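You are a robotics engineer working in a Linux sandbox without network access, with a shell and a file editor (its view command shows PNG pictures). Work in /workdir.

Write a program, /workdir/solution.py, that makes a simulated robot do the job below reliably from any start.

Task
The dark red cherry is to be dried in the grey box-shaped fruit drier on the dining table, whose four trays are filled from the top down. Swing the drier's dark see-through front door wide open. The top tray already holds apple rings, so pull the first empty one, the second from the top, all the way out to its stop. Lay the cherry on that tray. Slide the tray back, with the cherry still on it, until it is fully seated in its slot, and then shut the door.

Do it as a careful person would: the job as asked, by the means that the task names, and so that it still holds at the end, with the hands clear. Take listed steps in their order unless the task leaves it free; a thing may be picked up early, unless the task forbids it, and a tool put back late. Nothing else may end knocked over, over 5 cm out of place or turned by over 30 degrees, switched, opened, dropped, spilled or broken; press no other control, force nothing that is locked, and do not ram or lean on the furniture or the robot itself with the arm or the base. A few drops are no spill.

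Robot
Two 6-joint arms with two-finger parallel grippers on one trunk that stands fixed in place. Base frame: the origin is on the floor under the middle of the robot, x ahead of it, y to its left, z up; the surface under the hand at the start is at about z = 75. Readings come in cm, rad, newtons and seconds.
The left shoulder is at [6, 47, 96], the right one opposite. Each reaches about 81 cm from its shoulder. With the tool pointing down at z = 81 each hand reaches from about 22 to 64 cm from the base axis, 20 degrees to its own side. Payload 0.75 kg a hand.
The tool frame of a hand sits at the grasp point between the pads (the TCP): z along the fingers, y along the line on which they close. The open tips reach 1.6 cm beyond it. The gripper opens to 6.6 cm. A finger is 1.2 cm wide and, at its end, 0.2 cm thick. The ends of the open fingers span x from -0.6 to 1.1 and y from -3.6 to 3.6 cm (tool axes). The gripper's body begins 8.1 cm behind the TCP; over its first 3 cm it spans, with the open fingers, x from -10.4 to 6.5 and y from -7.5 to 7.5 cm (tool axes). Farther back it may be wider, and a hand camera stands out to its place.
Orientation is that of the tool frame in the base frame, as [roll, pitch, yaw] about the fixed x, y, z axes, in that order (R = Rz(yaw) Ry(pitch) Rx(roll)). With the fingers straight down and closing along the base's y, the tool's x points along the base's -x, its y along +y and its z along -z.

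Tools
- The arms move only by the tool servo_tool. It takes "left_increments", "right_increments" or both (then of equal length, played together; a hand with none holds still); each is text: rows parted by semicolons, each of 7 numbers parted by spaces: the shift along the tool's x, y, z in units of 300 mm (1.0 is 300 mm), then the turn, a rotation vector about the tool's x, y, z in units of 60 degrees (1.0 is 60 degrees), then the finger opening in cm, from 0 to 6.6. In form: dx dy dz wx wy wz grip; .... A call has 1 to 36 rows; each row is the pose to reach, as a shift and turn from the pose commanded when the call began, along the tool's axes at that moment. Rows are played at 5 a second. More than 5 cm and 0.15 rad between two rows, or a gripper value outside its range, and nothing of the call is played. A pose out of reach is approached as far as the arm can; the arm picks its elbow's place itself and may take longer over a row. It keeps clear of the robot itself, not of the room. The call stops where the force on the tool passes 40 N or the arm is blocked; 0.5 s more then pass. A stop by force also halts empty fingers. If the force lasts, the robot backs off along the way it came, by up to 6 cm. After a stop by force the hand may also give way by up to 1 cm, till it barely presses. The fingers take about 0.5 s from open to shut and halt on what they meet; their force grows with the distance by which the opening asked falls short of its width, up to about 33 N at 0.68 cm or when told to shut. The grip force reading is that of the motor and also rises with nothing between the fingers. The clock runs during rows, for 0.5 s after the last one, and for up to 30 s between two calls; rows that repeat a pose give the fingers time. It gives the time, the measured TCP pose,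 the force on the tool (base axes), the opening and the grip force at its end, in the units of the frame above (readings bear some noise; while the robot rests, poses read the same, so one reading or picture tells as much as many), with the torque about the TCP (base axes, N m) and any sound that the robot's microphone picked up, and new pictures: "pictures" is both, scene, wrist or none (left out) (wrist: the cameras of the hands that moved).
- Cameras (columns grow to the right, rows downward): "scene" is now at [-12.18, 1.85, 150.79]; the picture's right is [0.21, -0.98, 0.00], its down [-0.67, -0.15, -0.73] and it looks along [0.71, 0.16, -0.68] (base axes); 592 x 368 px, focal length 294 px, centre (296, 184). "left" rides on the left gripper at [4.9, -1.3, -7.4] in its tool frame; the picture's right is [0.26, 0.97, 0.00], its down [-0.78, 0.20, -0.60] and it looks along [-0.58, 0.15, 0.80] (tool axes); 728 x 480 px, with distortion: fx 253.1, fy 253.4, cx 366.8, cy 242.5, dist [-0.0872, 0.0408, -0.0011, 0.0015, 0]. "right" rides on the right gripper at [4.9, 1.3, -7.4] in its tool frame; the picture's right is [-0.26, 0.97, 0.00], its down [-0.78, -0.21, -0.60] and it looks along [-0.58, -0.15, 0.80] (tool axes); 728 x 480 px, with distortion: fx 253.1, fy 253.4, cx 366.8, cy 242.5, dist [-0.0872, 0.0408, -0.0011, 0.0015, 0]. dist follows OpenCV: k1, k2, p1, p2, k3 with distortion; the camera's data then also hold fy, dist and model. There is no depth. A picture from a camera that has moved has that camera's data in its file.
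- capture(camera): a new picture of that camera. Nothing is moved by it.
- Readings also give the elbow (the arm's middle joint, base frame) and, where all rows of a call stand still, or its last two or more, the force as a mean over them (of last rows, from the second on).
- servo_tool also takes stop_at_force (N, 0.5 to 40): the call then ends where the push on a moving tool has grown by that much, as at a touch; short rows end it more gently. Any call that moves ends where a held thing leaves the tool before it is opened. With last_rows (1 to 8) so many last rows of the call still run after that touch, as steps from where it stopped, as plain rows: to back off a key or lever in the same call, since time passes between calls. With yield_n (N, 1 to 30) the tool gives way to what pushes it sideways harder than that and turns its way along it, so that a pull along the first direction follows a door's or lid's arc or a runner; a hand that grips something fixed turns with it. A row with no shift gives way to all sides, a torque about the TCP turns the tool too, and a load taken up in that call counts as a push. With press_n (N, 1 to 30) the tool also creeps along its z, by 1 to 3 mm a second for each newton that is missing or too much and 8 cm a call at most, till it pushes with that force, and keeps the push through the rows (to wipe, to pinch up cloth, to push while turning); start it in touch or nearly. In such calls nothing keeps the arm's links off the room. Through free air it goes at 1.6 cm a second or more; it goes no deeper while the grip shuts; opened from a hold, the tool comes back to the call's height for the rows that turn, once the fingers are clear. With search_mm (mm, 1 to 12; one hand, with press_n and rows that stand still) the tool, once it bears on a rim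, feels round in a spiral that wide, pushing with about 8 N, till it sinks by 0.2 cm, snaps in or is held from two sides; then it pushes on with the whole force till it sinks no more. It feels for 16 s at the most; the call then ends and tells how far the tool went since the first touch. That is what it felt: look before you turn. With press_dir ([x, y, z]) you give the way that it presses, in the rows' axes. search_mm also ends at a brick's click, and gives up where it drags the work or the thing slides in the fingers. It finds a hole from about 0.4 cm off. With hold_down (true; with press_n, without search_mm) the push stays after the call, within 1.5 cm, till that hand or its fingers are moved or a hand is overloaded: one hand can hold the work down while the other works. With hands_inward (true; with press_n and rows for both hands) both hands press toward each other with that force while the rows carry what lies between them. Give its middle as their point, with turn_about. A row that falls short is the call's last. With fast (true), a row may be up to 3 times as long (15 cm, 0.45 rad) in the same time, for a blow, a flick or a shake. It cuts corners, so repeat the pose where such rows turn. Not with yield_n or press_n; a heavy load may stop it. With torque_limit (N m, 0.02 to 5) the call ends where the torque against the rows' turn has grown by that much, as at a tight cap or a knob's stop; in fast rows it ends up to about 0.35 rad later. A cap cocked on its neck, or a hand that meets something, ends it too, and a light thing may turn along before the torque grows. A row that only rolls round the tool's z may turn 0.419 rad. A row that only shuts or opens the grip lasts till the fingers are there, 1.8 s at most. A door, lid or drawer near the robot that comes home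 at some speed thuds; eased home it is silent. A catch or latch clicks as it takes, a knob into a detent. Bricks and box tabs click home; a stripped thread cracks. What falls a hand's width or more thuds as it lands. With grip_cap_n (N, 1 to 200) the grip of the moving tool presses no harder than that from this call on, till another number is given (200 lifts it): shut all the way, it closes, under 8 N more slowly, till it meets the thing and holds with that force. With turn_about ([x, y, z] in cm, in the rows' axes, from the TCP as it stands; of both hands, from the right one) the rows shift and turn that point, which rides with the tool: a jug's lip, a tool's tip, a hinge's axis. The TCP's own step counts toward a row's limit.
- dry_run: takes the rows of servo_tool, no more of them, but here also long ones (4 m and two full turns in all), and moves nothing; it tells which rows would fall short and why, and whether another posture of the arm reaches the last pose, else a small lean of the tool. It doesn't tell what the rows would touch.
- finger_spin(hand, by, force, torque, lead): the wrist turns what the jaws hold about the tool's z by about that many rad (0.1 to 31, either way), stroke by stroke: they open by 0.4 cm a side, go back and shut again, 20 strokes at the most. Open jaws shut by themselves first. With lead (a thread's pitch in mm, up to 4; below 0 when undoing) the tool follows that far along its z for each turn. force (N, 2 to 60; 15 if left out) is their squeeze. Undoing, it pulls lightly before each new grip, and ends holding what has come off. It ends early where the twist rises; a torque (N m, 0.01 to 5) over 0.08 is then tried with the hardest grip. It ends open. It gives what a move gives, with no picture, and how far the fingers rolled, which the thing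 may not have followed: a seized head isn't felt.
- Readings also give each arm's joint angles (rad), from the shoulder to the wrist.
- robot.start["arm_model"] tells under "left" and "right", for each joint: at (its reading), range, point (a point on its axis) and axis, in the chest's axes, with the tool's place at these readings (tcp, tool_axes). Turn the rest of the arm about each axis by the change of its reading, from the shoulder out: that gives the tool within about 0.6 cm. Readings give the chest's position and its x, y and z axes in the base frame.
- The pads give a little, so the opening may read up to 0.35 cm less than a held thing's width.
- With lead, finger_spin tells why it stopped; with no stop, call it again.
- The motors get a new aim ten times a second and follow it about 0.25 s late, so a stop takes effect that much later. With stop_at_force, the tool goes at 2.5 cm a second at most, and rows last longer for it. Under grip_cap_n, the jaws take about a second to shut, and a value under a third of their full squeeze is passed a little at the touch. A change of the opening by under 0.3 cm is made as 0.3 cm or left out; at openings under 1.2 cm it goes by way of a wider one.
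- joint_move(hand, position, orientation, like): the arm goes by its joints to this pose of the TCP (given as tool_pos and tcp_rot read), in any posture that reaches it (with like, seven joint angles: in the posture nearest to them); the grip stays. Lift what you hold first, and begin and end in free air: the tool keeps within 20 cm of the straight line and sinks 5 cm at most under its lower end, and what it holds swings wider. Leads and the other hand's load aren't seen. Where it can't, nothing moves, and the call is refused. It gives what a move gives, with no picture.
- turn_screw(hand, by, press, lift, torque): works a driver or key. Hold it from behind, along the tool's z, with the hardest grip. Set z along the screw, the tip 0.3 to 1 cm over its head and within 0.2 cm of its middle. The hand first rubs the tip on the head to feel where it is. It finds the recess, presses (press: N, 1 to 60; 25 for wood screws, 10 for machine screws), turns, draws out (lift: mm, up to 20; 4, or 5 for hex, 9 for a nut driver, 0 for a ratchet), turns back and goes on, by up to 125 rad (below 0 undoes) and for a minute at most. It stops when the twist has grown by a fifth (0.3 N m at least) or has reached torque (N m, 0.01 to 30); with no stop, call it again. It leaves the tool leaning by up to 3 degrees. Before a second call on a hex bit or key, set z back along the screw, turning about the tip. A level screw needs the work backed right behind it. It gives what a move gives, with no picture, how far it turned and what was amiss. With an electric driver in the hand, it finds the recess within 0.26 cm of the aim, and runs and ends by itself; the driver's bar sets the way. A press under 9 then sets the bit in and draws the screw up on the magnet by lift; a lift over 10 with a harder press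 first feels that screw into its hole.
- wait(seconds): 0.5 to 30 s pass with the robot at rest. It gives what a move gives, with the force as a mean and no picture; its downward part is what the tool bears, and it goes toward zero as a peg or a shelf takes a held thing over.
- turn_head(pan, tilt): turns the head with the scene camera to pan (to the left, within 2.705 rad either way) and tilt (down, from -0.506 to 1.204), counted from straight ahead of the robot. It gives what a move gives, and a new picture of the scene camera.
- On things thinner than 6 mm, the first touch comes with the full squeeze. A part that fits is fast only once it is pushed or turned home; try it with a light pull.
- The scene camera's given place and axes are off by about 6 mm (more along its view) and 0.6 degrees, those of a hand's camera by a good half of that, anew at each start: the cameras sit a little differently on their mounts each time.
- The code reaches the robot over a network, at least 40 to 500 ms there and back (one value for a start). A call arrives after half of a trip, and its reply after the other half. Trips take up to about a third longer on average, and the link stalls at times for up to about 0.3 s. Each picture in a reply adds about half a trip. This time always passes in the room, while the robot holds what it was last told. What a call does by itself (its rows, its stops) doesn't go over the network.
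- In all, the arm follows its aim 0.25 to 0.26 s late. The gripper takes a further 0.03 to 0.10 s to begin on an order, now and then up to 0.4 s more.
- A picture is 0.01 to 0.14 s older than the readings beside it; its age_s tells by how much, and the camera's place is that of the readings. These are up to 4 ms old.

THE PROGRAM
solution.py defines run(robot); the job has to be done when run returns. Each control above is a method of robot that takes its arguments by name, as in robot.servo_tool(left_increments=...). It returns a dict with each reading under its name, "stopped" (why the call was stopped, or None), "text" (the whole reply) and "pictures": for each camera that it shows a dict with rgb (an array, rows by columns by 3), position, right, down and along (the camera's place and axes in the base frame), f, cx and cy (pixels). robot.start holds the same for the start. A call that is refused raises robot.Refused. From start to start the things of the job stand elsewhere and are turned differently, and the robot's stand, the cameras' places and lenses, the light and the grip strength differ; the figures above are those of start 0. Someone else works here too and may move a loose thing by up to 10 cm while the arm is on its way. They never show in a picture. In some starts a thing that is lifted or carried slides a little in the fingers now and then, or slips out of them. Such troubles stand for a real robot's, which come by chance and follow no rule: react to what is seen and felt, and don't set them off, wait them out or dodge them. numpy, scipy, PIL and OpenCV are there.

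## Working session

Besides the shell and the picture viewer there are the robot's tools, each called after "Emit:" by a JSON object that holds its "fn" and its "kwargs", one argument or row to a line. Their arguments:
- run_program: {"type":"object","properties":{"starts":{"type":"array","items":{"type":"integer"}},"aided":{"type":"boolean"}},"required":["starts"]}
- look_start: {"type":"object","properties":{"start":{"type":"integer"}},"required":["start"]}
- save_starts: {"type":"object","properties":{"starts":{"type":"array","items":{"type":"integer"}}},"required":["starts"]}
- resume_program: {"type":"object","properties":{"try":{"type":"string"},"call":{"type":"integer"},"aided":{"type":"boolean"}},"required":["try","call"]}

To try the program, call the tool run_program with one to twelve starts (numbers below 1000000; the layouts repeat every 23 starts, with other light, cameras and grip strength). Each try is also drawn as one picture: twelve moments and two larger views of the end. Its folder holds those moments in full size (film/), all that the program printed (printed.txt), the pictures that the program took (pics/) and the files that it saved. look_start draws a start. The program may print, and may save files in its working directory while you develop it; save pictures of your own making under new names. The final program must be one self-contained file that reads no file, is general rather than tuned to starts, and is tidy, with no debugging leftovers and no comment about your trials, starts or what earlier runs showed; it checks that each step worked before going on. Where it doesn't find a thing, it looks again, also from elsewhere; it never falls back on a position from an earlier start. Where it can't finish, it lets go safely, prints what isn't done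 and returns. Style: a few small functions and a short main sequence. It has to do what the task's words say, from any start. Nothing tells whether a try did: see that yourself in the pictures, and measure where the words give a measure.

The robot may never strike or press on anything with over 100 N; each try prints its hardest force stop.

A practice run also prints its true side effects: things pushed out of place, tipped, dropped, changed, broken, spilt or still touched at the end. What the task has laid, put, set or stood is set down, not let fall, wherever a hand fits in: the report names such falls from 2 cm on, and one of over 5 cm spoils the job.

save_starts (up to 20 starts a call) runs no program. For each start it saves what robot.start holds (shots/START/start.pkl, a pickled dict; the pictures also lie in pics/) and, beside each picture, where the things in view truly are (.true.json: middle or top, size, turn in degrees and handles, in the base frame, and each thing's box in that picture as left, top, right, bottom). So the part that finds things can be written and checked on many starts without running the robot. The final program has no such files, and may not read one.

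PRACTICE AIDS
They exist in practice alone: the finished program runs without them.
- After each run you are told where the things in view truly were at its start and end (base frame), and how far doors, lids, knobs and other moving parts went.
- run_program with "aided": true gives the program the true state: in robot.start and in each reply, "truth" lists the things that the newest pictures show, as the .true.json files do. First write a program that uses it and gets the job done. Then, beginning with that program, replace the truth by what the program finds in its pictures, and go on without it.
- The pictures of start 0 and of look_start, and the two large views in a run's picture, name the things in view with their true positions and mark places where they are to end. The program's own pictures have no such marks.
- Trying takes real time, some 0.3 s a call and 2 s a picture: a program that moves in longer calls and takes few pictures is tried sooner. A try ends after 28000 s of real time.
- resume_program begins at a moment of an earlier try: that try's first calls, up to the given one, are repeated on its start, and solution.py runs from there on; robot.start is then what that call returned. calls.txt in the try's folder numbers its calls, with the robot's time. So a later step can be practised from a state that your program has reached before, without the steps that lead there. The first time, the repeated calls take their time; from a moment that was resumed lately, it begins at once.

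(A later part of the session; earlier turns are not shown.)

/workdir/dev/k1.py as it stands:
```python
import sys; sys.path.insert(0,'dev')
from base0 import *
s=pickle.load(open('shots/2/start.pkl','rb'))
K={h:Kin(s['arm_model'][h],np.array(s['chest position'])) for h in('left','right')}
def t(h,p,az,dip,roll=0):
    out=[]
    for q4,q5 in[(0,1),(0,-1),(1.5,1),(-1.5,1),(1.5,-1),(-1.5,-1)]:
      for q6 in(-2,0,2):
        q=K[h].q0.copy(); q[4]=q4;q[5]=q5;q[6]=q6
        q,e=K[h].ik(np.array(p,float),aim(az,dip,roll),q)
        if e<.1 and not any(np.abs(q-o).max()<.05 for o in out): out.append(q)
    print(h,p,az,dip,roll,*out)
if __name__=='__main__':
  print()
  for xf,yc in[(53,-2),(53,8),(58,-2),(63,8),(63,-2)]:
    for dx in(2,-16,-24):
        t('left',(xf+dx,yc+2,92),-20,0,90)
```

```bash
cd /workdir; ls; ls dev runs; cat dev/main.py
```

```text
dev
pics
runs
shots
solution.py
start0
dev:
a.png
b.png
base0.py
e1.py
fing.py
id.py
id2.py
k1.py
k2.py
k3.py
m0.png
m1.png
m2.png
m3.png
main.py
mont.py
ov.py
summ.py
t1.py
t2.py
t3.py
vis0.py

runs:
003_start0
004_start0
005_start0
006_start0
007_start2
007_start3
007_start7
"""Put the cherry on the second tray of the fruit drier, then close tray and door.

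The right hand works the door's handle and carries the cherry; the left hand swings the
door through its wide part and works the tray. Lengths are in cm, named angles in degrees.
"""
import cv2
import numpy as np
from scipy.ndimage import map_coordinates
from scipy.spatial.transform import Rotation

# The drier in its own frame: x into it from the middle of its front, y to the left, z up
# from the floor.
TABLE, SILL, TOP, HALF, DEPTH = 75.0, 81.3, 101.1, 14.9, 30.0
HANDLE = (26.9, 2.4, 91.5)          # along the door from its hinge, out from it, height
WIDE = 108.0
BAR_X, BAR_HALF, BAR_DEPTH, BAR_HEIGHT = 1.9, 13.5, 0.8, 1.36
BAR_Z = (96.4, 92.0, 87.6, 83.2)
TRAY_Z, MESH_Z, TRAVEL = BAR_Z[1], 91.3, 18.0
CHERRY_R = 1.05

# The gripper in its tool frame, and where its open fingers are in the right hand's picture.
OPEN = 6.6
NEST = np.array([0.4, 0.0, 0.85])
HULL = np.array([(x, y, z) for z in (-8.1, -11.1)
                 for x, y in ((-10.4, 2.5), (-10.4, -2.5), (-3, 7.5), (-3, -7.5),
                              (3, 7.5), (3, -7.5), (6.5, 2.5), (6.5, -2.5))])
FINGERS = ([(440, 155), (728, 145), (728, 480), (600, 480), (520, 365), (440, 195)],
           [(290, 193), (303, 225), (280, 400), (262, 460), (235, 480), (0, 480), (0, 295),
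            (120, 280)])
UP = np.array([0.0, 0.0, 1.0])


class Failed(Exception):
    """A step could not be done."""


# ---------------------------------------------------------------- geometry

def turn(vector):
    return Rotation.from_rotvec(vector).as_matrix()


def turn_of(matrix):
    return Rotation.from_matrix(matrix).as_rotvec()


def unit(v):
    return v / (np.linalg.norm(v, axis=-1, keepdims=True) + 1e-9)


def pointing(heading, dip, roll=0.0):
    """Tool axes for fingers that point so; without roll they close along a level line."""
    return Rotation.from_euler("ZYZ", [heading, 90 + dip, roll], degrees=True).as_matrix()


def on_door(angle, along, out, z):
    a = np.radians(angle)
    return np.array([0.1 - along * np.sin(a) - out * np.cos(a),
                     HALF - along * np.cos(a) + out * np.sin(a), z])


class Frame:
    """Where the drier stands in the base frame."""

    def __init__(self, origin, yaw):
        self.origin, self.yaw = np.array(origin, float), yaw
        self.axes = turn(UP * np.radians(yaw))

    def base(self, points):
        return np.asarray(points, float) @ self.axes.T + self.origin

    def local(self, points):
        return (points - self.origin) @ self.axes

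    def shifted(self, by):
        return Frame(self.origin + by, self.yaw)


# ---------------------------------------------------------------- arms

class Arm:
    """One arm. It allows for the lag by which friction keeps each joint behind its aim."""

    def __init__(self, robot, side):
        self.robot, self.side = robot, side
        model, chest = robot.start["arm_model"][side], np.array(robot.start["chest position"])
        self.zero, self.limits = np.array(model["at"]), np.array(model["range"])
        self.joints, self.axes = np.array(model["point"]) + chest, np.array(model["axis"])
        self.tool = np.array(model["tcp"]) + chest, turn(turn_of(np.array(model["tool_axes"]).T))
        self.read(robot.start)
        self.aim, self.grip = self.q, OPEN

    def read(self, reply):
        self.pos = np.array(reply[self.side + "_tool_pos"])
        self.rot = Rotation.from_euler("xyz", reply[self.side + "_tcp_rot"]).as_matrix()
        self.gap = reply[self.side + "_finger_gap"]
        self.q = self.solve(self.pos, self.rot, reply[self.side + "_joint angles"])[0]

    def chain(self, q):
        """Tool place and axes, and the joints' points and axes, at these joint angles."""
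        rot, shift, points, axes = np.eye(3), np.zeros(3), [], []
        for point, axis, step in zip(self.joints, self.axes,
                                     turn(self.axes * (q - self.zero)[:, None])):
            points.append(rot @ point + shift)
            axes.append(rot @ axis)
            rot = rot @ step
            shift = points[-1] - rot @ point
        return rot @ self.tool[0] + shift, rot @ self.tool[1], np.array(points), np.array(axes)

    def solve(self, pos, rot, q):
        """Joint angles near q for a pose, and by how much they miss it."""
        q = np.array(q, float)
        for _ in range(40):
            at, facing, points, axes = self.chain(q)
            miss = np.r_[pos - at, 20 * turn_of(rot @ facing.T)]
            if np.linalg.norm(miss) < 0.005:
                break
            jac = np.r_[np.cross(axes, at - points).T, 20 * axes.T]
            step = jac.T @ np.linalg.solve(jac @ jac.T + np.eye(6), miss)
            q = np.clip(q + step * min(1, 0.3 / np.abs(step).max()), *self.limits.T)
        return q, np.linalg.norm(miss)

    def reaches(self, pos, rot):
        return np.linalg.norm(pos - 20 * rot[:, 2] - self.joints[1]) < 58.3

    def heading(self, pos):
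        return np.degrees(np.arctan2(*(pos - self.joints[1])[1::-1]))

    def lags(self, q):
        """Each joint's lag after turning down and up; lifting lags by the weight's lever."""
        at, _, points, axes = self.chain(q)
        upper, fore = (0.5 * (at + points[5]) - points[[1, 3]]) @ np.cross(axes[1], UP)
        return (np.array([-0.003, -0.0009 * upper, 0, -0.00057 * fore, -0.007, -0.004, -0.004]),
                np.array([0.0034, -0.0014, 0, 0.0016, 0.003, 0.0066, 0.0047]))

    def plan(self, poses, step):
        """Joint aims, one a row, that take the tool straight from pose to pose."""
        q, lag = self.q, np.clip(self.aim - self.q, *self.lags(self.q))
        wanted, turned_at, aims = lag, q, []
        for (p0, r0), (p1, r1) in zip([(self.pos, self.rot)] + poses, poses):
            swing = turn_of(r0.T @ r1)
            count = int(max(np.linalg.norm(p1 - p0) / step, np.linalg.norm(swing) / 0.07)) + 1
            for part in np.arange(1, count + 1) / count:
                q = self.solve(p0 + (p1 - p0) * part, r0 @ turn(swing * part), q)[0]
                low, high = self.lags(q)
                moved = np.abs(q - turned_at) > 0.002
                wanted = np.where(moved, np.where(q > turned_at, high, low), wanted)
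                turned_at = np.where(moved, q, turned_at)
                lag = lag + np.clip(wanted - lag, -0.021, 0.021)
                aims.append(q + lag)
        return aims + [q + wanted] * 2

    def play(self, aims, **options):
        p0, r0 = self.chain(self.aim)[:2]
        rows = [np.r_[(p - p0) @ r0 / 30, turn_of(r0.T @ r) / np.radians(60), self.grip]
                for p, r, _, _ in map(self.chain, aims)]
        text = "; ".join(" ".join(f"{v:.5f}" for v in row) for row in rows)
        reply = self.robot.servo_tool(**{self.side + "_increments": text}, **options)
        self.read(reply)
        self.aim = self.q if reply["stopped"] else aims[-1]
        return not reply["stopped"]

    def follow(self, poses, step=2.0, grip=None):
        """Go through the poses at step cm a row; false if the robot stopped on the way."""
        self.grip = self.grip if grip is None else grip
        aims = self.plan(poses, step)
        return all(self.play(part) for part in np.array_split(aims, (len(aims) + 35) // 36))

    def go(self, pos, rot=None, **how):
        return self.follow([(pos, self.rot if rot is None else rot)], **how)

    def settle(self, pos, rot, **how):
        """Go to a pose in free air and correct what is left over."""
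        for _ in range(3):
            self.go(pos, rot, **how)
            if np.linalg.norm(self.pos - pos) < 0.25:
                break

    def fingers(self, grip, cap=200):
        """Open or shut the fingers and wait until they are at rest."""
        self.grip = grip
        for _ in range(5):
            before = self.gap
            self.play([self.aim] * 2, grip_cap_n=cap)
            if abs(self.gap - grip) < 0.2 or abs(self.gap - before) < 0.08:
                break

    def look(self):
        return View(self.robot.capture(camera=self.side)["pictures"][self.side], self.side)

    def park(self):
        side = 1 if self.side == "left" else -1
        self.go(np.array([29, 40 * side, 111.0]), pointing(0, 85), grip=OPEN)


# ---------------------------------------------------------------- pictures

class View:
    """A picture with its camera."""

    def __init__(self, picture, hand=None):
        self.pos = np.array(picture["position"], float)
        self.axes = turn(turn_of([picture[k] for k in ("right", "down", "along")]))
        self.focal = np.array([picture["f"], picture.get("fy", picture["f"])])
        self.centre = np.array([picture["cx"], picture["cy"]]) - 0.5
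        self.dist = picture.get("dist", np.zeros(5))
        self.rgb = picture["rgb"].astype(np.float32)
        self.grey = self.rgb.mean(2)
        self.free = np.pad(np.ones(np.array(self.grey.shape) - 6, np.uint8), 3)
        if hand:
            cv2.fillPoly(self.free, [np.array(outline) for outline in FINGERS], 0)
            self.free = self.free[:, ::-1] if hand == "left" else self.free

    def pixels(self, points):
        seen = (points - self.pos) @ self.axes.T
        x, y = (np.clip(seen[..., k] / np.maximum(seen[..., 2], 1e-3), -3, 3) for k in (0, 1))
        k1, k2, p1, p2, k3 = self.dist
        r = x * x + y * y
        gain = 1 + r * (k1 + r * (k2 + r * k3))
        bent = [x * gain + 2 * p1 * x * y + p2 * (r + 2 * x * x),
                y * gain + 2 * p2 * x * y + p1 * (r + 2 * y * y)]
        return np.stack(bent, -1) * self.focal + self.centre

    def across(self, points, tangents):
        """Pixels of edge points, and the way across each edge toward its brighter side."""
        uv = self.pixels(points)
        along = unit(self.pixels(points + 0.2 * tangents) - uv)
        return uv, along[..., ::-1] * (-1, 1)

    def slopes(self, blur):
        smooth = cv2.GaussianBlur(np.log(self.grey + 20), (0, 0), blur)
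        return np.dstack([cv2.Sobel(smooth, -1, 1, 0), cv2.Sobel(smooth, -1, 0, 1)]) * blur / 3.2

    def match(self, points, tangents, slopes):
        """How well the picture's edges agree with these."""
        uv, normal = self.across(points, tangents)
        steep = np.clip((lookup(slopes, uv) * normal).sum(-1), -0.3, 0.6)
        return (steep * lookup(self.free, uv)).mean(-1)

    def snap(self, points, tangents, reach):
        """The picture's edge within reach pixels of each edge point, and whether there is one."""
        uv, normal = self.across(points, tangents)
        steps = np.arange(-reach - 1, reach + 1.01, 0.5)
        line = smooth_lookup(cv2.GaussianBlur(self.grey, (0, 0), 1.0),
                             uv[:, None] + normal[:, None] * steps[:, None])
        rise, steps = line[:, 4:] - line[:, :-4], steps[2:-2]
        best = (rise * np.exp(-0.5 * (steps / reach) ** 2)).argmax(1)
        edge, each = uv + normal * steps[best, None], np.arange(len(uv))
        clear = rise[each, best] > 3 + 0.06 * line[each, best + 2]
        return edge, normal, clear & (lookup(self.free, edge) > 0) & (abs(steps[best]) < reach)


def lookup(image, uv):
    column, row = np.moveaxis(np.rint(uv).astype(int), -1, 0)
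    return image[np.clip(row, 0, image.shape[0] - 1), np.clip(column, 0, image.shape[1] - 1)]


def smooth_lookup(image, uv):
    return map_coordinates(image, [uv[..., 1], uv[..., 0]], order=1, mode="nearest")


def scene(robot):
    return View(robot.capture(camera="scene")["pictures"]["scene"])


def outline(*chains):
    """Points and tangents along chains of corners, each walked with the brighter side on the right."""
    points, tangents = [], []
    for corners in map(np.array, chains):
        for a, b in zip(corners, corners[1:]):
            count = max(2, int(np.linalg.norm(b - a)))
            points += [a + (b - a) * part for part in np.linspace(0.07, 0.93, count)]
            tangents += [unit(b - a)] * count
    return np.array(points), np.array(tangents)


def door_outline(angle):
    return outline([on_door(angle, along, 0, z) for along, z in
                    ((0, SILL), (2 * HALF, SILL), (2 * HALF, TOP), (0, TOP), (0, SILL))])


def drier_outline():
    lid = outline([(0, HALF, TOP), (DEPTH, HALF, TOP)], [(DEPTH, -HALF, TOP), (0, -HALF, TOP)])
    return tuple(np.r_[a, b] for a, b in zip(door_outline(0), lid))


def bars_outline(eye_z, heights=BAR_Z):
    chains = []
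    for z in heights:
        top, bottom = z + BAR_HEIGHT / 2, z - BAR_HEIGHT / 2
        back = BAR_X + BAR_DEPTH * (eye_z > top)
        chains += [[(back, BAR_HALF, top), (back, -BAR_HALF, top)],
                   [(BAR_X, -BAR_HALF, top), (BAR_X, -BAR_HALF, bottom),
                    (BAR_X, BAR_HALF, bottom), (BAR_X, BAR_HALF, top)]]
    return outline(*chains)


def displaced(edges, change, about):
    """Edges turned about a point by change[:3] and shifted by change[3:]; changes may be many."""
    rot = turn(change[..., :3]).swapaxes(-1, -2)
    return (edges[0] - about) @ rot + about + change[..., None, 3:], edges[1] @ rot


def refine(view, edges, change, about, spread):
    """Fit a displacement to the picture's edges; also gives the share of points that agree."""
    for reach in (8, 6, 4, 3, 3):
        edge, normal, found = view.snap(*displaced(edges, change, about), reach)
        for _ in range(3):
            trials = change + 1e-4 * np.eye(7, 6, -1)
            misses = ((view.pixels(displaced(edges, trials, about)[0]) - edge) * normal).sum(-1)
            miss, jac = misses[0], (misses[1:] - misses[0]) / 1e-4
            weighed = jac * found / (4 + (6 * miss / reach) ** 2)
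            change = change - np.linalg.solve(weighed @ jac.T + np.diag(spread ** -2.0),
                                              weighed @ miss + change / spread ** 2)
    return change, np.mean(found & (np.abs(miss) < 1.5))


def fit(view, edges, guesses, about, spread, blur):
    """The best fit that starts from one of the most promising guesses."""
    slopes, sparse = view.slopes(blur), (edges[0][::2], edges[1][::2])
    scores = np.concatenate([view.match(*displaced(sparse, part, about), slopes)
                             for part in np.array_split(guesses, len(guesses) // 1000 + 1)])
    fits = []
    for _ in range(4):
        guess = guesses[scores.argmax()]
        fits.append(refine(view, edges, guess, about, np.array(spread, float)))
        scores[np.linalg.norm((guesses - guess) * [40, 40, 40, 1, 1, 1], axis=1) < 2.5] = -1
    return max(fits, key=lambda result: result[1])


def grid(*ranges):
    return np.stack(np.meshgrid(*ranges), -1).reshape(-1, len(ranges)).astype(float)


def find_drier(robot):
    """The drier's frame, from the head camera."""
    guesses = grid([0], [0], np.radians(np.arange(-30, 31, 5)),
                   np.arange(40, 76, 1.0), np.arange(-25, 31, 1.0), [0])
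    for pan, tilt in ((0.0, 0.72), (0.25, 0.65), (-0.25, 0.8)):
        view = View(robot.turn_head(pan=pan, tilt=tilt)["pictures"]["scene"])
        change, share = fit(view, drier_outline(), guesses, np.zeros(3),
                            [1e-4, 1e-4, 0.5, 100, 100, 1e-2], blur=2)
        note("drier", change, share)
        if share > 0.55:
            return Frame(change[3:], np.degrees(change[2]))
    raise Failed("the drier was not found")


def sight(arm, drier, edges):
    """The drier's frame in this arm's own readings, from its camera; None if it isn't seen."""
    view = arm.look()
    edges = drier.base(edges[0]), edges[1] @ drier.axes.T
    sweep = np.radians(np.arange(-10, 10.1, 1.25))
    guesses = grid(sweep, sweep, np.radians(np.arange(-8, 8.1, 2)), [0], [0], [-1.5, 0, 1.5])
    guesses = (guesses.reshape(-1, 3) @ view.axes).reshape(-1, 6)
    change, share = fit(view, edges, guesses, view.pos, [0.08] * 3 + [1.5] * 3, blur=4)
    in_view = lookup(view.free, view.pixels(displaced(edges, change, view.pos)[0])).mean()
    truly = view.pos + (arm.pos - view.pos - change[3:]) @ turn(change[:3])
    note("sight", arm.side, np.degrees(change[:3]), arm.pos - truly, share, in_view)
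    if share < max(0.25, 0.7 * in_view) or np.linalg.norm(arm.pos - truly) > 3.5:
        return None
    return drier.shifted(arm.pos - truly)


def door_angle(robot, drier):
    view = scene(robot)
    angles = np.arange(-2, 114, 0.5)
    points, tangents = map(np.array, zip(*map(door_outline, angles)))
    eye = drier.local(view.pos) - on_door(0, 0, 0, 0)
    outside = np.sign([eye @ (on_door(a, 0, 1, 0) - on_door(a, 0, 0, 0)) for a in angles])
    scores = view.match(drier.base(points), tangents @ drier.axes.T * outside[:, None, None],
                        view.slopes(1.2))
    note("door", angles[scores.argmax()], scores.max())
    return angles[scores.argmax()]


def crimson(view):
    red, green, blue = np.moveaxis(cv2.GaussianBlur(view.rgb, (0, 0), 0.7), -1, 0)
    return (red - 2 * green + blue) / (red + 25)


def rings(view, centres, radius, count):
    """Pixels on a circle round each centre, square to the line of sight."""
    ray = unit(centres - view.pos)
    side = unit(np.cross(ray, UP))
    a = np.linspace(0, 2 * np.pi, count, endpoint=False)[:, None]
    return view.pixels(centres[..., None, :] + radius * (
        side[..., None, :] * np.cos(a) + np.cross(ray, side)[..., None, :] * np.sin(a)))


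def spot_cherry(view, places):
    """That one of the places where the picture shows a crimson ball of the cherry's size, or None."""
    tint = np.pad(crimson(view)[1:-1, 1:-1], 1)
    inside = np.sort(smooth_lookup(tint, rings(view, places, 0.65, 10)))
    around = np.sort(smooth_lookup(tint, rings(view, places, 1.75, 16)))
    scores = inside[:, :7].mean(1) - np.maximum(around[:, -5:].mean(1), 0)
    note("spot", places[scores.argmax()], scores.max())
    if scores.max() < 0.15:
        return None
    near = np.linalg.norm(places - places[scores.argmax()], axis=1) < 1.5
    return places[near & (scores > 0.8 * scores.max())].mean(0)


def measure_cherry(view, centre):
    """The cherry's centre from its outline in a close picture, or None if that isn't round."""
    tint, radii = crimson(view), np.arange(0.4, 1.8, 0.02)
    for _ in range(3):
        spokes = np.stack([rings(view, centre, r, 36) for r in radii], 1)
        lines = smooth_lookup(tint, spokes)
        ground, skin = np.median(lines[:, -10:]), np.percentile(lines[:, :15], 70)
        red = lines > ground + 0.35 * (skin - ground)
        rim = spokes[np.arange(36), len(radii) - 1 - red[:, ::-1].argmax(1)]
        for _ in range(4):
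            misses = (rings(view, centre + 1e-3 * np.eye(4, 3, -1), CHERRY_R, 36) - rim)
            misses = (misses * unit(spokes[:, -1] - spokes[:, 0])).sum(-1)
            miss, jac = misses[0], (misses[1:] - misses[0]) / 1e-3
            weighed = jac / (1 + (miss / max(1.0, 1.5 * np.median(abs(miss)))) ** 2) ** 2
            centre = centre - np.clip(np.linalg.solve(weighed @ jac.T + np.eye(3), weighed @ miss), -1, 1)
    note("measure", centre, np.sort(abs(miss))[[18, 24, 32]])
    return centre if np.mean(abs(miss) < 2.5) > 0.6 else None
```

```bash
cd /workdir; cat dev/base0.py; echo ------; cat solution.py | tail -80; echo -----; cat dev/t3.py; echo ----; cat dev/mont.py
```

```text
import numpy as np, pickle, cv2
from scipy.spatial.transform import Rotation as Rot
np.set_printoptions(precision=2, suppress=True, linewidth=160)

def aim(az, dip, roll=0.0):
    """tool rotation: fingers point at azimuth az, dip below level; roll 0: closing level, camera below"""
    a,d,r=np.radians([az,dip,roll])
    z=np.array([np.cos(a)*np.cos(d),np.sin(a)*np.cos(d),-np.sin(d)])
    y=np.array([-np.sin(a),np.cos(a),0]); x=np.cross(y,z)
    return np.column_stack([x,y,z])@Rot.from_rotvec([0,0,r]).as_matrix()

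class Kin:
    def __init__(s,m,chest):
        s.q0=np.array(m['at']); s.lim=np.array(m['range']); s.pt=np.array(m['point'])+chest
        s.ax=np.array(m['axis']); s.tcp=np.array(m['tcp'])+chest; s.R=np.array(m['tool_axes']).T
        s.R=Rot.from_matrix(s.R).as_matrix()
    def chain(s,q):
        R=np.eye(3); t=np.zeros(3); pts=[]; axs=[]
        for i in range(7):
            p=R@s.pt[i]+t; a=R@s.ax[i]; pts.append(p); axs.append(a)
            Q=Rot.from_rotvec(a*(q[i]-s.q0[i])).as_matrix()
            R=Q@R; t=Q@(t-p)+p
        return R@s.tcp+t, R@s.R, np.array(pts), np.array(axs)
    def ik(s,p,R,q):
        q=np.array(q,float)
        for k in range(80):
            pp,RR,pts,axs=s.chain(q)
            e=np.r_[p-pp,20*Rot.from_matrix(R@RR.T).as_rotvec()]
            if np.linalg.norm(e)<0.01: break
            J=np.r_[np.cross(axs,pp-pts).T,20*axs.T]
            d=J.T@np.linalg.solve(J@J.T+np.eye(6)*1.0,e)
            q=np.clip(q+d*min(1,0.3/np.abs(d).max()),s.lim[:,0],s.lim[:,1])
        return q,np.linalg.norm(e)

LOG=[]
class Arm:
    def __init__(s,robot,side,st):
        s.r=robot; s.side=side; s.st=st; s.grip=st['last'][side+'_finger_gap']; s.grip=min(s.grip,6.6)
    def g(s,k): return np.array(s.st['last'][s.side+'_'+k])
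    @property
    def pos(s): return s.g('tool_pos')
    @property
    def rot(s): return Rot.from_euler('xyz',s.g('tcp_rot')).as_matrix()
    def note(s,r,tag=''):
        s.st['last']={**s.st['last'],**r}; LOG.append((tag,r))
        print(f"[{len(LOG)}] {tag} t={r.get('time')} {s.side} p={s.pos} q={s.g('joint angles')} F={s.g('ft_force')} gap={s.g('finger_gap')} gf={s.g('grasp_force')} stop={r.get('stopped')}")
        for t in r.get('truth',[]) or []:
            if 'moves' in t and ('door' in t['name'] or 'upper' in t['name']): print('      ',t['name'],t['now'],t.get('handles'))
        return r
    def path(s,poses,grip=None,step=2.0,turn=0.1,tag='',hold=0,**kw):
        if grip is not None: s.grip=grip
        p0,R0=s.pos,s.rot; rows=[]; pa,Ra=p0,R0
        for p,R in poses:
            R=Ra if R is None else R; p=np.array(p,float)
            w=Rot.from_matrix(Ra.T@R).as_rotvec()
            n=max(1,int(np.ceil(max(np.linalg.norm(p-pa)/step,np.linalg.norm(w)/turn))))
            for k in range(1,n+1):
                pk=pa+(p-pa)*k/n; Rk=Ra@Rot.from_rotvec(w*k/n).as_matrix()
                rows.append(np.r_[R0.T@(pk-p0)/30,Rot.from_matrix(R0.T@Rk).as_rotvec()/np.radians(60),s.grip])
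            pa,Ra=p,R
        rows+=[rows[-1]]*hold
        txt='; '.join(' '.join(f'{v:.5f}' for v in r) for r in rows)
        r=s.note(s.r.servo_tool(**{s.side+'_increments':txt},**kw),tag)
        print('      err',s.pos-pa,np.degrees(Rot.from_matrix(s.rot@Ra.T).as_rotvec()))
        return r
    def go(s,p,R=None,**kw): return s.path([(p,R)],**kw)
    def jmove(s,p,R,like=None,tag='jm'):
        kw={} if like is None else dict(like=[float(v) for v in like])
        r=s.note(s.r.joint_move(hand=s.side,position=[float(v) for v in p],orientation=[float(v) for v in Rot.from_matrix(R).as_euler('xyz')],**kw),tag)
        print('      err',s.pos-p,np.degrees(Rot.from_matrix(s.rot@R.T).as_rotvec()))
        return r
    def cap(s,cam=None):
        r=s.r.capture(camera=cam or s.side); LOG.append(('cap',r))
        for t in r.get('truth',[]) or []:
            if 'moves' in t and ('door' in t['name'] or 'upper' in t['name']): print('      ',{k:v for k,v in t.items() if k!='box'})
        return r
def dump(): pickle.dump(LOG,open('log.pkl','wb'))
def truth(r,name):
    return next((t for t in r['truth'] if t['name']==name),None)
def door_pt(piv,th,r,n,z):
    t=np.radians(th)
    return np.array([piv[0]-r*np.sin(t)-n*np.cos(t),piv[1]-r*np.cos(t)+n*np.sin(t),z])
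def fork(th,tilt,az):
    t=np.radians(th); y=np.array([-np.cos(t),np.sin(t),0.]); z=np.array([0,0,-1.]); R=np.column_stack([np.cross(y,z),y,z])
    a=np.radians(az)
    return Rot.from_rotvec(np.radians(tilt)*np.array([np.sin(a),-np.cos(a),0])).as_matrix()@R
------
            e=np.r_[p-pp,20*Rot.from_matrix(R@RR.T).as_rotvec()]
            if np.linalg.norm(e)<0.01: break
            J=np.r_[np.cross(axs,pp-pts).T,20*axs.T]
            d=J.T@np.linalg.solve(J@J.T+np.eye(6)*1.0,e)
            q=np.clip(q+d*min(1,0.3/np.abs(d).max()),s.lim[:,0],s.lim[:,1])
        return q,np.linalg.norm(e)

LOG=[]
class Arm:
    def __init__(s,robot,side,st):
        s.r=robot; s.side=side; s.st=st; s.grip=st['last'][side+'_finger_gap']; s.grip=min(s.grip,6.6)
    def g(s,k): return np.array(s.st['last'][s.side+'_'+k])
    @property
    def pos(s): return s.g('tool_pos')
    @property
    def rot(s): return Rot.from_euler('xyz',s.g('tcp_rot')).as_matrix()
    def note(s,r,tag=''):
        s.st['last']={**s.st['last'],**r}; LOG.append((tag,r))
        print(f"[{len(LOG)}] {tag} t={r.get('time')} {s.side} p={s.pos} q={s.g('joint angles')} F={s.g('ft_force')} gap={s.g('finger_gap')} gf={s.g('grasp_force')} stop={r.get('stopped')}")
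        for t in r.get('truth',[]) or []:
            if 'moves' in t and ('door' in t['name'] or 'upper' in t['name']): print('      ',t['name'],t['now'],t.get('handles'))
        return r
    def path(s,poses,grip=None,step=2.0,turn=0.1,tag='',hold=0,**kw):
        if grip is not None: s.grip=grip
        p0,R0=s.pos,s.rot; rows=[]; pa,Ra=p0,R0
        for p,R in poses:
            R=Ra if R is None else R; p=np.array(p,float)
            w=Rot.from_matrix(Ra.T@R).as_rotvec()
            n=max(1,int(np.ceil(max(np.linalg.norm(p-pa)/step,np.linalg.norm(w)/turn))))
            for k in range(1,n+1):
                pk=pa+(p-pa)*k/n; Rk=Ra@Rot.from_rotvec(w*k/n).as_matrix()
                rows.append(np.r_[R0.T@(pk-p0)/30,Rot.from_matrix(R0.T@Rk).as_rotvec()/np.radians(60),s.grip])
            pa,Ra=p,R
        rows+=[rows[-1]]*hold
        txt='; '.join(' '.join(f'{v:.5f}' for v in r) for r in rows)
        r=s.note(s.r.servo_tool(**{s.side+'_increments':txt},**kw),tag)
        print('      err',s.pos-pa,np.degrees(Rot.from_matrix(s.rot@Ra.T).as_rotvec()))
        return r
    def go(s,p,R=None,**kw): return s.path([(p,R)],**kw)
    def jmove(s,p,R,like=None,tag='jm'):
        kw={} if like is None else dict(like=[float(v) for v in like])
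        r=s.note(s.r.joint_move(hand=s.side,position=[float(v) for v in p],orientation=[float(v) for v in Rot.from_matrix(R).as_euler('xyz')],**kw),tag)
        print('      err',s.pos-p,np.degrees(Rot.from_matrix(s.rot@R.T).as_rotvec()))
        return r
    def cap(s,cam=None):
        r=s.r.capture(camera=cam or s.side); LOG.append(('cap',r))
        for t in r.get('truth',[]) or []:
            if 'moves' in t and ('door' in t['name'] or 'upper' in t['name']): print('      ',{k:v for k,v in t.items() if k!='box'})
        return r
def dump(): pickle.dump(LOG,open('log.pkl','wb'))
def truth(r,name):
    return next((t for t in r['truth'] if t['name']==name),None)
def door_pt(piv,th,r,n,z):
    t=np.radians(th)
    return np.array([piv[0]-r*np.sin(t)-n*np.cos(t),piv[1]-r*np.cos(t)+n*np.sin(t),z])
def fork(th,tilt,az):
    t=np.radians(th); y=np.array([-np.cos(t),np.sin(t),0.]); z=np.array([0,0,-1.]); R=np.column_stack([np.cross(y,z),y,z])
    a=np.radians(az)
    return Rot.from_rotvec(np.radians(tilt)*np.array([np.sin(a),-np.cos(a),0])).as_matrix()@R
def run(robot):
    st={'last':dict(robot.start)}
    rng=np.random.default_rng(int(robot.start['right_tool_pos'][0]*100)); D=[]
    for side,homes in(('right',[([38,-8,92],aim(42,65)),([42,-12,96],aim(10,35))]),('left',[([36,10,108],aim(-40,80)),([42,6,100],aim(-18,25,90))])):
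        A=Arm(robot,side,st)
        if side=='right': Arm(robot,'left',st).go([32,50,112],aim(0,90),step=3); st['lc']=None
        else: Arm(robot,'right',st).go([32,-45,112],aim(0,90),step=3)
        pc,Rc=np.array(homes[0][0],float),homes[0][1]
        A.jmove(pc,Rc)
        D.append((side,pc,Rc,st['last'],'jm'))
        for hp,hR in homes:
            for k in range(22):
                p=np.array(hp)+rng.uniform(-3,3,3); R=Rot.from_rotvec(rng.uniform(-.08,.08,3)).as_matrix()@hR
                if k%3==2: p=pc+rng.uniform(-.7,.7,3); R=Rc
                w=Rot.from_matrix(Rc.T@R).as_rotvec(); d=Rc.T@(p-pc)
                n=max(2,int(np.ceil(max(np.linalg.norm(d)/(1 if k%2 else 2.5),np.linalg.norm(w)/.1))))
                txt='; '.join(' '.join(f'{v:.5f}' for v in np.r_[d/30*j/n,w/np.radians(60)*j/n,6.6]) for j in range(1,n+1))
                r=robot.servo_tool(**{side+'_increments':txt}); st['last']=r; pc,Rc=p,R
                D.append((side,pc,Rc,r,'mv'))
                if k%7==6: r=robot.wait(seconds=2); D.append((side,pc,Rc,r,'wait'))
    pickle.dump((robot.start['arm_model'],D),open('id.pkl','wb'))
-----
import sys,time,pickle,json; sys.path.insert(0,'dev')
import main as M, numpy as np, cv2
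from main import *
np.set_printoptions(precision=2,suppress=True,linewidth=170)
M.note=lambda *a: print('   ',*a)
def load(f):
    c=json.load(open(f.replace('.png','.json'))); c['rgb']=cv2.imread(f)[:,:,::-1].copy(); return c
class Fake:
    def __init__(s,p): s.p=p
    def turn_head(s,**k): return {'pictures':{'scene':s.p}}
    capture=turn_head
if __name__=='__main__':
  print(pointing(10,35,90))
  for i in range(23):
    s=pickle.load(open(f'shots/{i}/start.pkl','rb'))
    th={t['name']:t for c in('scene','left','right') for t in json.load(open(f'shots/{i}/pics/000_{c}.true.json'))['things']}
    pv=np.array(th['fruit drier door']['pivot'])-[.1,14.9,85]; print(i,pv,th.get('cherry',{}).get('centre'))
    M.note=lambda *a: None
    try: d=find_drier(Fake(s['pictures']['scene'])); print('    err',d.origin-pv,'%.1f'%d.yaw,end='')
    except Failed: d=Frame(pv,0); print('    none',end='')
    M.note=lambda *a: print('   ',*a)
    spot_cherry(View(s['pictures']['scene']),d.base(grid(np.arange(-33,-2,.25),np.arange(-40,25,.25),[76])))
  d=Frame([58.3,3,0],0)
  for f in['004_start0/pics/001','004_start0/pics/016','005_start0/pics/025','006_start0/pics/033']:
    p=load(f'runs/{f}_scene.png')
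    if '001' in f: d=find_drier(Fake(p))
    door_angle(Fake(p),d)
  for k in(34,35,36,37,39,40,41,42):
    v=View(load(f'runs/006_start0/pics/0{k}_right.png'),'right')
    c=spot_cherry(v,grid(np.arange(35,55,.25),np.arange(-12,8,.25),[76])); measure_cherry(v,c)
----
import sys,numpy as np
from PIL import Image, ImageDraw
# usage: mont.py out gamma cols files...
out,g,cols=sys.argv[1],float(sys.argv[2]),int(sys.argv[3]); fs=sys.argv[4:]
W,H=728,480
M=Image.new('RGB',(W*cols,H*((len(fs)+cols-1)//cols)))
for j,f in enumerate(fs):
    a=np.array(Image.open(f).convert('RGB'))/255.
    if 'scene' not in f and 'film' not in f: a=a[::-1,::-1]
    im=Image.fromarray((a**g*255).astype('uint8'))
    if im.width!=W: im=im.resize((W,int(im.height*W/im.width)),Image.LANCZOS)
    ImageDraw.Draw(im).text((4,4),f.split('/')[1]+' '+f.split('/')[-1],fill='cyan')
    M.paste(im,(W*(j%cols),H*(j//cols)))
if cols>2: M=M.resize((1600,int(M.height*1600/M.width)),Image.LANCZOS)
M.save(out)
```

```bash
cd /workdir; cat runs/005_start0/printed.txt | head -120; cat runs/005_start0/calls.txt | cut -c1-200 | head -40; cat dev/k3.py; cat shots/0/pics/000_scene.true.json | head -c 5000
```

```text
[1]  t=30.7 left p=[ 38.58   4.41 106.73] q=[ 0.93  0.49  0.    0.87 -0.04  1.53  1.53] F=[-12.8  17.8 -10.7] gap=6.59 gf=0.0 stop=None
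       fruit drier door 54.7 [[34.8, 4.2, 91.5]]
       fruit drier upper tray 0.04 [[59.9, 3.0, 92.0]]
      err [ 0.14  0.28 -0.27] [ 1.2  -0.59 -0.05]
[2]  t=31.8 left p=[ 38.68   3.73 103.1 ] q=[ 0.93  0.49  0.    0.98 -0.02  1.42  1.54] F=[ 11.  -15.6   6.7] gap=6.59 gf=0.1 stop=None
       fruit drier door 54.7 [[34.8, 4.2, 91.5]]
       fruit drier upper tray 0.04 [[59.9, 3.0, 92.0]]
      err [ 0.24 -0.4  -0.9 ] [0.85 0.22 0.18]
[3]  t=33.5 left p=[38.31  3.95 98.22] q=[ 0.93  0.48  0.    1.17 -0.01  1.25  1.54] F=[ 14.2 -18.6   3.5] gap=6.59 gf=0.0 stop=None
       fruit drier door 54.7 [[34.8, 4.2, 91.5]]
       fruit drier upper tray 0.04 [[59.9, 3.0, 92.0]]
      err [-0.13 -0.18 -0.78] [0.83 0.84 0.07]
[4]  t=35.0 left p=[38.39  4.16 99.01] q=[ 0.93  0.46  0.    1.19 -0.01  1.24  1.54] F=[ 13.1 -18.9   3.4] gap=4.81 gf=0.1 stop=None
       fruit drier door 54.7 [[34.8, 4.2, 91.5]]
       fruit drier upper tray 0.04 [[59.9, 3.0, 92.0]]
      err [-0.05  0.03  0.01] [-0.34  0.01  0.1 ]
[5]  t=38.0 left p=[38.4   4.18 99.04] q=[ 0.93  0.45  0.    1.19 -0.01  1.23  1.54] F=[ 11.6 -16.1   2.7] gap=2.11 gf=0.0 stop=None
       fruit drier door 55.8 [[34.5, 4.7, 91.5]]
       fruit drier upper tray 0.04 [[59.9, 3.0, 92.0]]
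      err [0.01 0.02 0.03] [-0.05 -0.03 -0.  ]
[6]  t=43.0 left p=[35.3  24.4  99.32] q=[0.65 0.04 0.   1.74 0.01 1.33 0.37] F=[ 12.1 -10.   -0.1] gap=2.11 gf=0.0 stop=None
       fruit drier door 105.9 [[32.8, 27.4, 91.5]]
       fruit drier upper tray 0.04 [[59.9, 3.0, 92.0]]
      err [ 0.27 -0.12  0.32] [-1.33 -0.57  0.2 ]
[7]  t=44.5 left p=[35.3  24.57 99.34] q=[0.65 0.04 0.   1.74 0.01 1.34 0.37] F=[11.1 -6.9 -1.7] gap=5.0 gf=0.0 stop=None
       fruit drier door 106.1 [[32.8, 27.5, 91.5]]
       fruit drier upper tray 0.04 [[59.9, 3.0, 92.0]]
      err [0.   0.17 0.02] [ 0.25  0.05 -0.23]
[8]  t=46.1 left p=[ 35.12  24.66 107.89] q=[0.65 0.02 0.   1.48 0.01 1.63 0.37] F=[ 1.2 -1.7 -7.7] gap=5.0 gf=0.1 stop=None
       fruit drier door 106.1 [[32.8, 27.5, 91.5]]
       fruit drier upper tray 0.04 [[59.9, 3.0, 92.0]]
      err [-0.18  0.09 -0.45] [ 0.45  0.53 -0.05]
[9]  t=48.7 left p=[ 31.79  50.32 111.95] q=[-0.15 -0.31  0.    1.69  0.03  1.76 -0.15] F=[ 2.2 -0.9 -6.9] gap=6.59 gf=0.0 stop=None
       fruit drier door 106.1 [[32.8, 27.5, 91.5]]
       fruit drier upper tray 0.04 [[59.9, 3.0, 92.0]]
      err [-0.21  0.32 -0.05] [-1.7  -0.12  0.03]
[10]  t=51.5 right p=[44.76 -3.08 94.99] q=[ 1.1   0.54  0.    1.62 -1.59  0.84  2.05] F=[ -7.7 -15.2   3.4] gap=6.59 gf=0.0 stop=None
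       fruit drier door 106.1 [[32.8, 27.5, 91.5]]
       fruit drier upper tray 0.04 [[59.9, 3.0, 92.0]]
      err [-0.24 -0.08 -0.01] [0.16 0.94 0.15]
[11]  t=52.8 right p=[52.02 -0.08 95.22] q=[ 1.01  0.73  0.    1.28 -1.52  0.78  1.85] F=[-12.9 -17.3   2.7] gap=6.59 gf=0.0 stop=None
       fruit drier door 106.1 [[32.8, 27.5, 91.5]]
       fruit drier upper tray 0.04 [[59.9, 3.0, 92.0]]
      err [ 0.02 -0.08  0.22] [-0.11 -0.74 -0.05]
[12]  t=54.8 right p=[50.09  0.27 96.87] q=[ 0.96  0.76  0.    0.86 -0.55  1.06  0.95] F=[-16.7 -24.1  -5.2] gap=6.59 gf=0.0 stop=None
       fruit drier door 106.1 [[32.8, 27.5, 91.5]]
       fruit drier upper tray 0.04 [[59.9, 3.0, 92.0]]
      err [ 0.09  0.27 -0.13] [0.02 0.01 0.02]
[13]  t=57.4 right p=[50.38 -0.1  92.34] q=[ 1.06  0.86  0.    1.39 -2.04  1.05  2.37] F=[ 1.4 -0.1  5. ] gap=6.59 gf=0.1 stop=None
       fruit drier door 106.1 [[32.8, 27.5, 91.5]]
       fruit drier upper tray 0.04 [[59.9, 3.0, 92.0]]
      err [ 0.38 -0.1   0.34] [ 0.27  0.43 -0.32]
1 1.2 s turn_head
2 3.4 s servo_tool
3 6.0 s servo_tool
4 7.3 s servo_tool
5 9.0 s servo_tool
6 10.5 s servo_tool
7 12.1 s servo_tool
8 14.0 s servo_tool
9 16.8 s servo_tool
10 19.5 s servo_tool
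11 21.2 s servo_tool
12 22.8 s servo_tool
13 26.8 s servo_tool
14 30.7 s servo_tool
15 31.8 s servo_tool
16 33.5 s servo_tool
17 35.0 s servo_tool
18 38.0 s servo_tool
19 43.0 s servo_tool
20 44.5 s servo_tool
21 46.1 s servo_tool
22 48.7 s servo_tool
23 51.5 s servo_tool
24 52.8 s servo_tool
25 54.8 s servo_tool
26 57.4 s servo_tool
import sys; sys.path.insert(0,'dev')
from k1 import *
def clear(xf,yc,dy,az,dip,th=107):
    res=[]; q=np.array([.9,.8,0,1.3,-1.8,.7,.7]); q5=[]
    door=np.array([door_pt([xf+.1,yc+14.9],th,r,0,z) for r in np.linspace(0,30.3,31) for z in np.linspace(81.4,101.2,21)])
    for dx in(2,-4,-10,-16,-22):
        q,e=K['left'].ik(np.array([xf+dx,yc+dy,92.]),aim(az,dip,90),q)
        if e>.1: return 'unreach'
        p,R,pts,_=K['left'].chain(q)
        seg=np.r_[np.linspace(pts[1],pts[3],15),np.linspace(pts[3],pts[5],30),np.linspace(pts[5],p-8*R[:,2],10)]
        res.append(np.linalg.norm(seg[:,None]-door[None],axis=2).min()); q5.append(q[5])
    return '%4.1f(q5 %.2f)'%(min(res),np.abs(q5).min())
for dy in(-5,0,4):
  for az in(0,-15,-30):
    for dip in(10,20,30):
        print(dy,az,dip,*[clear(xf,yc,dy,az,dip) for xf,yc in[(53,-2),(58,-2),(63,-2),(58,3),(53,8),(63,8)]])
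{"time_s": 0.0, "things": [{"name": "fruit drier door", "centre": [58.3, 2.8, 91.2], "handles": [[55.7, -9.0, 91.5]], "moves": "turns", "axis": [0.0, 0.0, -1.0], "pivot": [58.1, 17.9, 85.0], "now": 0.2, "shut_open": [0.0, 110.0], "box": [292, 141, 396, 204]}, {"name": "cherry", "centre": [50.1, -0.6, 76.0], "size": [2.2, 2.2, 2.0], "yaw": 108.0, "tilt": 0, "foot_top_z": [75.0, 77.0], "box": [339, 224, 346, 231]}, {"name": "raclette cheese slice", "centre": [47.0, -23.0, 77.7], "size": [6.0, 7.0, 0.6], "yaw": -48.0, "tilt": 0, "foot_top_z": [77.4, 78.0], "box": [401, 232, 433, 258]}, {"name": "raclette cheese slice", "centre": [47.0, -23.0, 77.1], "size": [6.0, 7.0, 0.6], "yaw": -62.0, "tilt": 0, "foot_top_z": [76.8, 77.4], "box": [401, 234, 431, 258]}, {"name": "raclette cheese slice", "centre": [47.0, -23.0, 76.5], "size": [6.0, 7.0, 0.6], "yaw": -76.0, "tilt": 0, "foot_top_z": [76.2, 76.8], "box": [402, 237, 429, 258]}, {"name": "raclette cheese slice", "centre": [47.0, -23.0, 75.9], "size": [6.0, 7.0, 0.6], "yaw": -90.0, "tilt": 0, "foot_top_z": [75.6, 76.2], "box": [405, 247, 426, 260]}, {"name": "cheese plate", "centre": [47.0, -23.0, 75.9], "size": [22.0, 22.0, 1.8], "yaw": -90.0, "tilt": 0, "foot_top_z": [75.0, 76.8], "box": [379, 219, 455, 281]}, {"name": "fruit drier heat dial", "centre": [57.0, -6.0, 78.2], "handles": [[56.8, -6.0, 78.2]], "moves": "turns", "axis": [1.0, 0.0, 0.0], "pivot": [58.0, -6.0, 78.2], "now": 0.0, "shut_open": [0.0, 200.0], "box": [358, 206, 366, 215]}]}
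```

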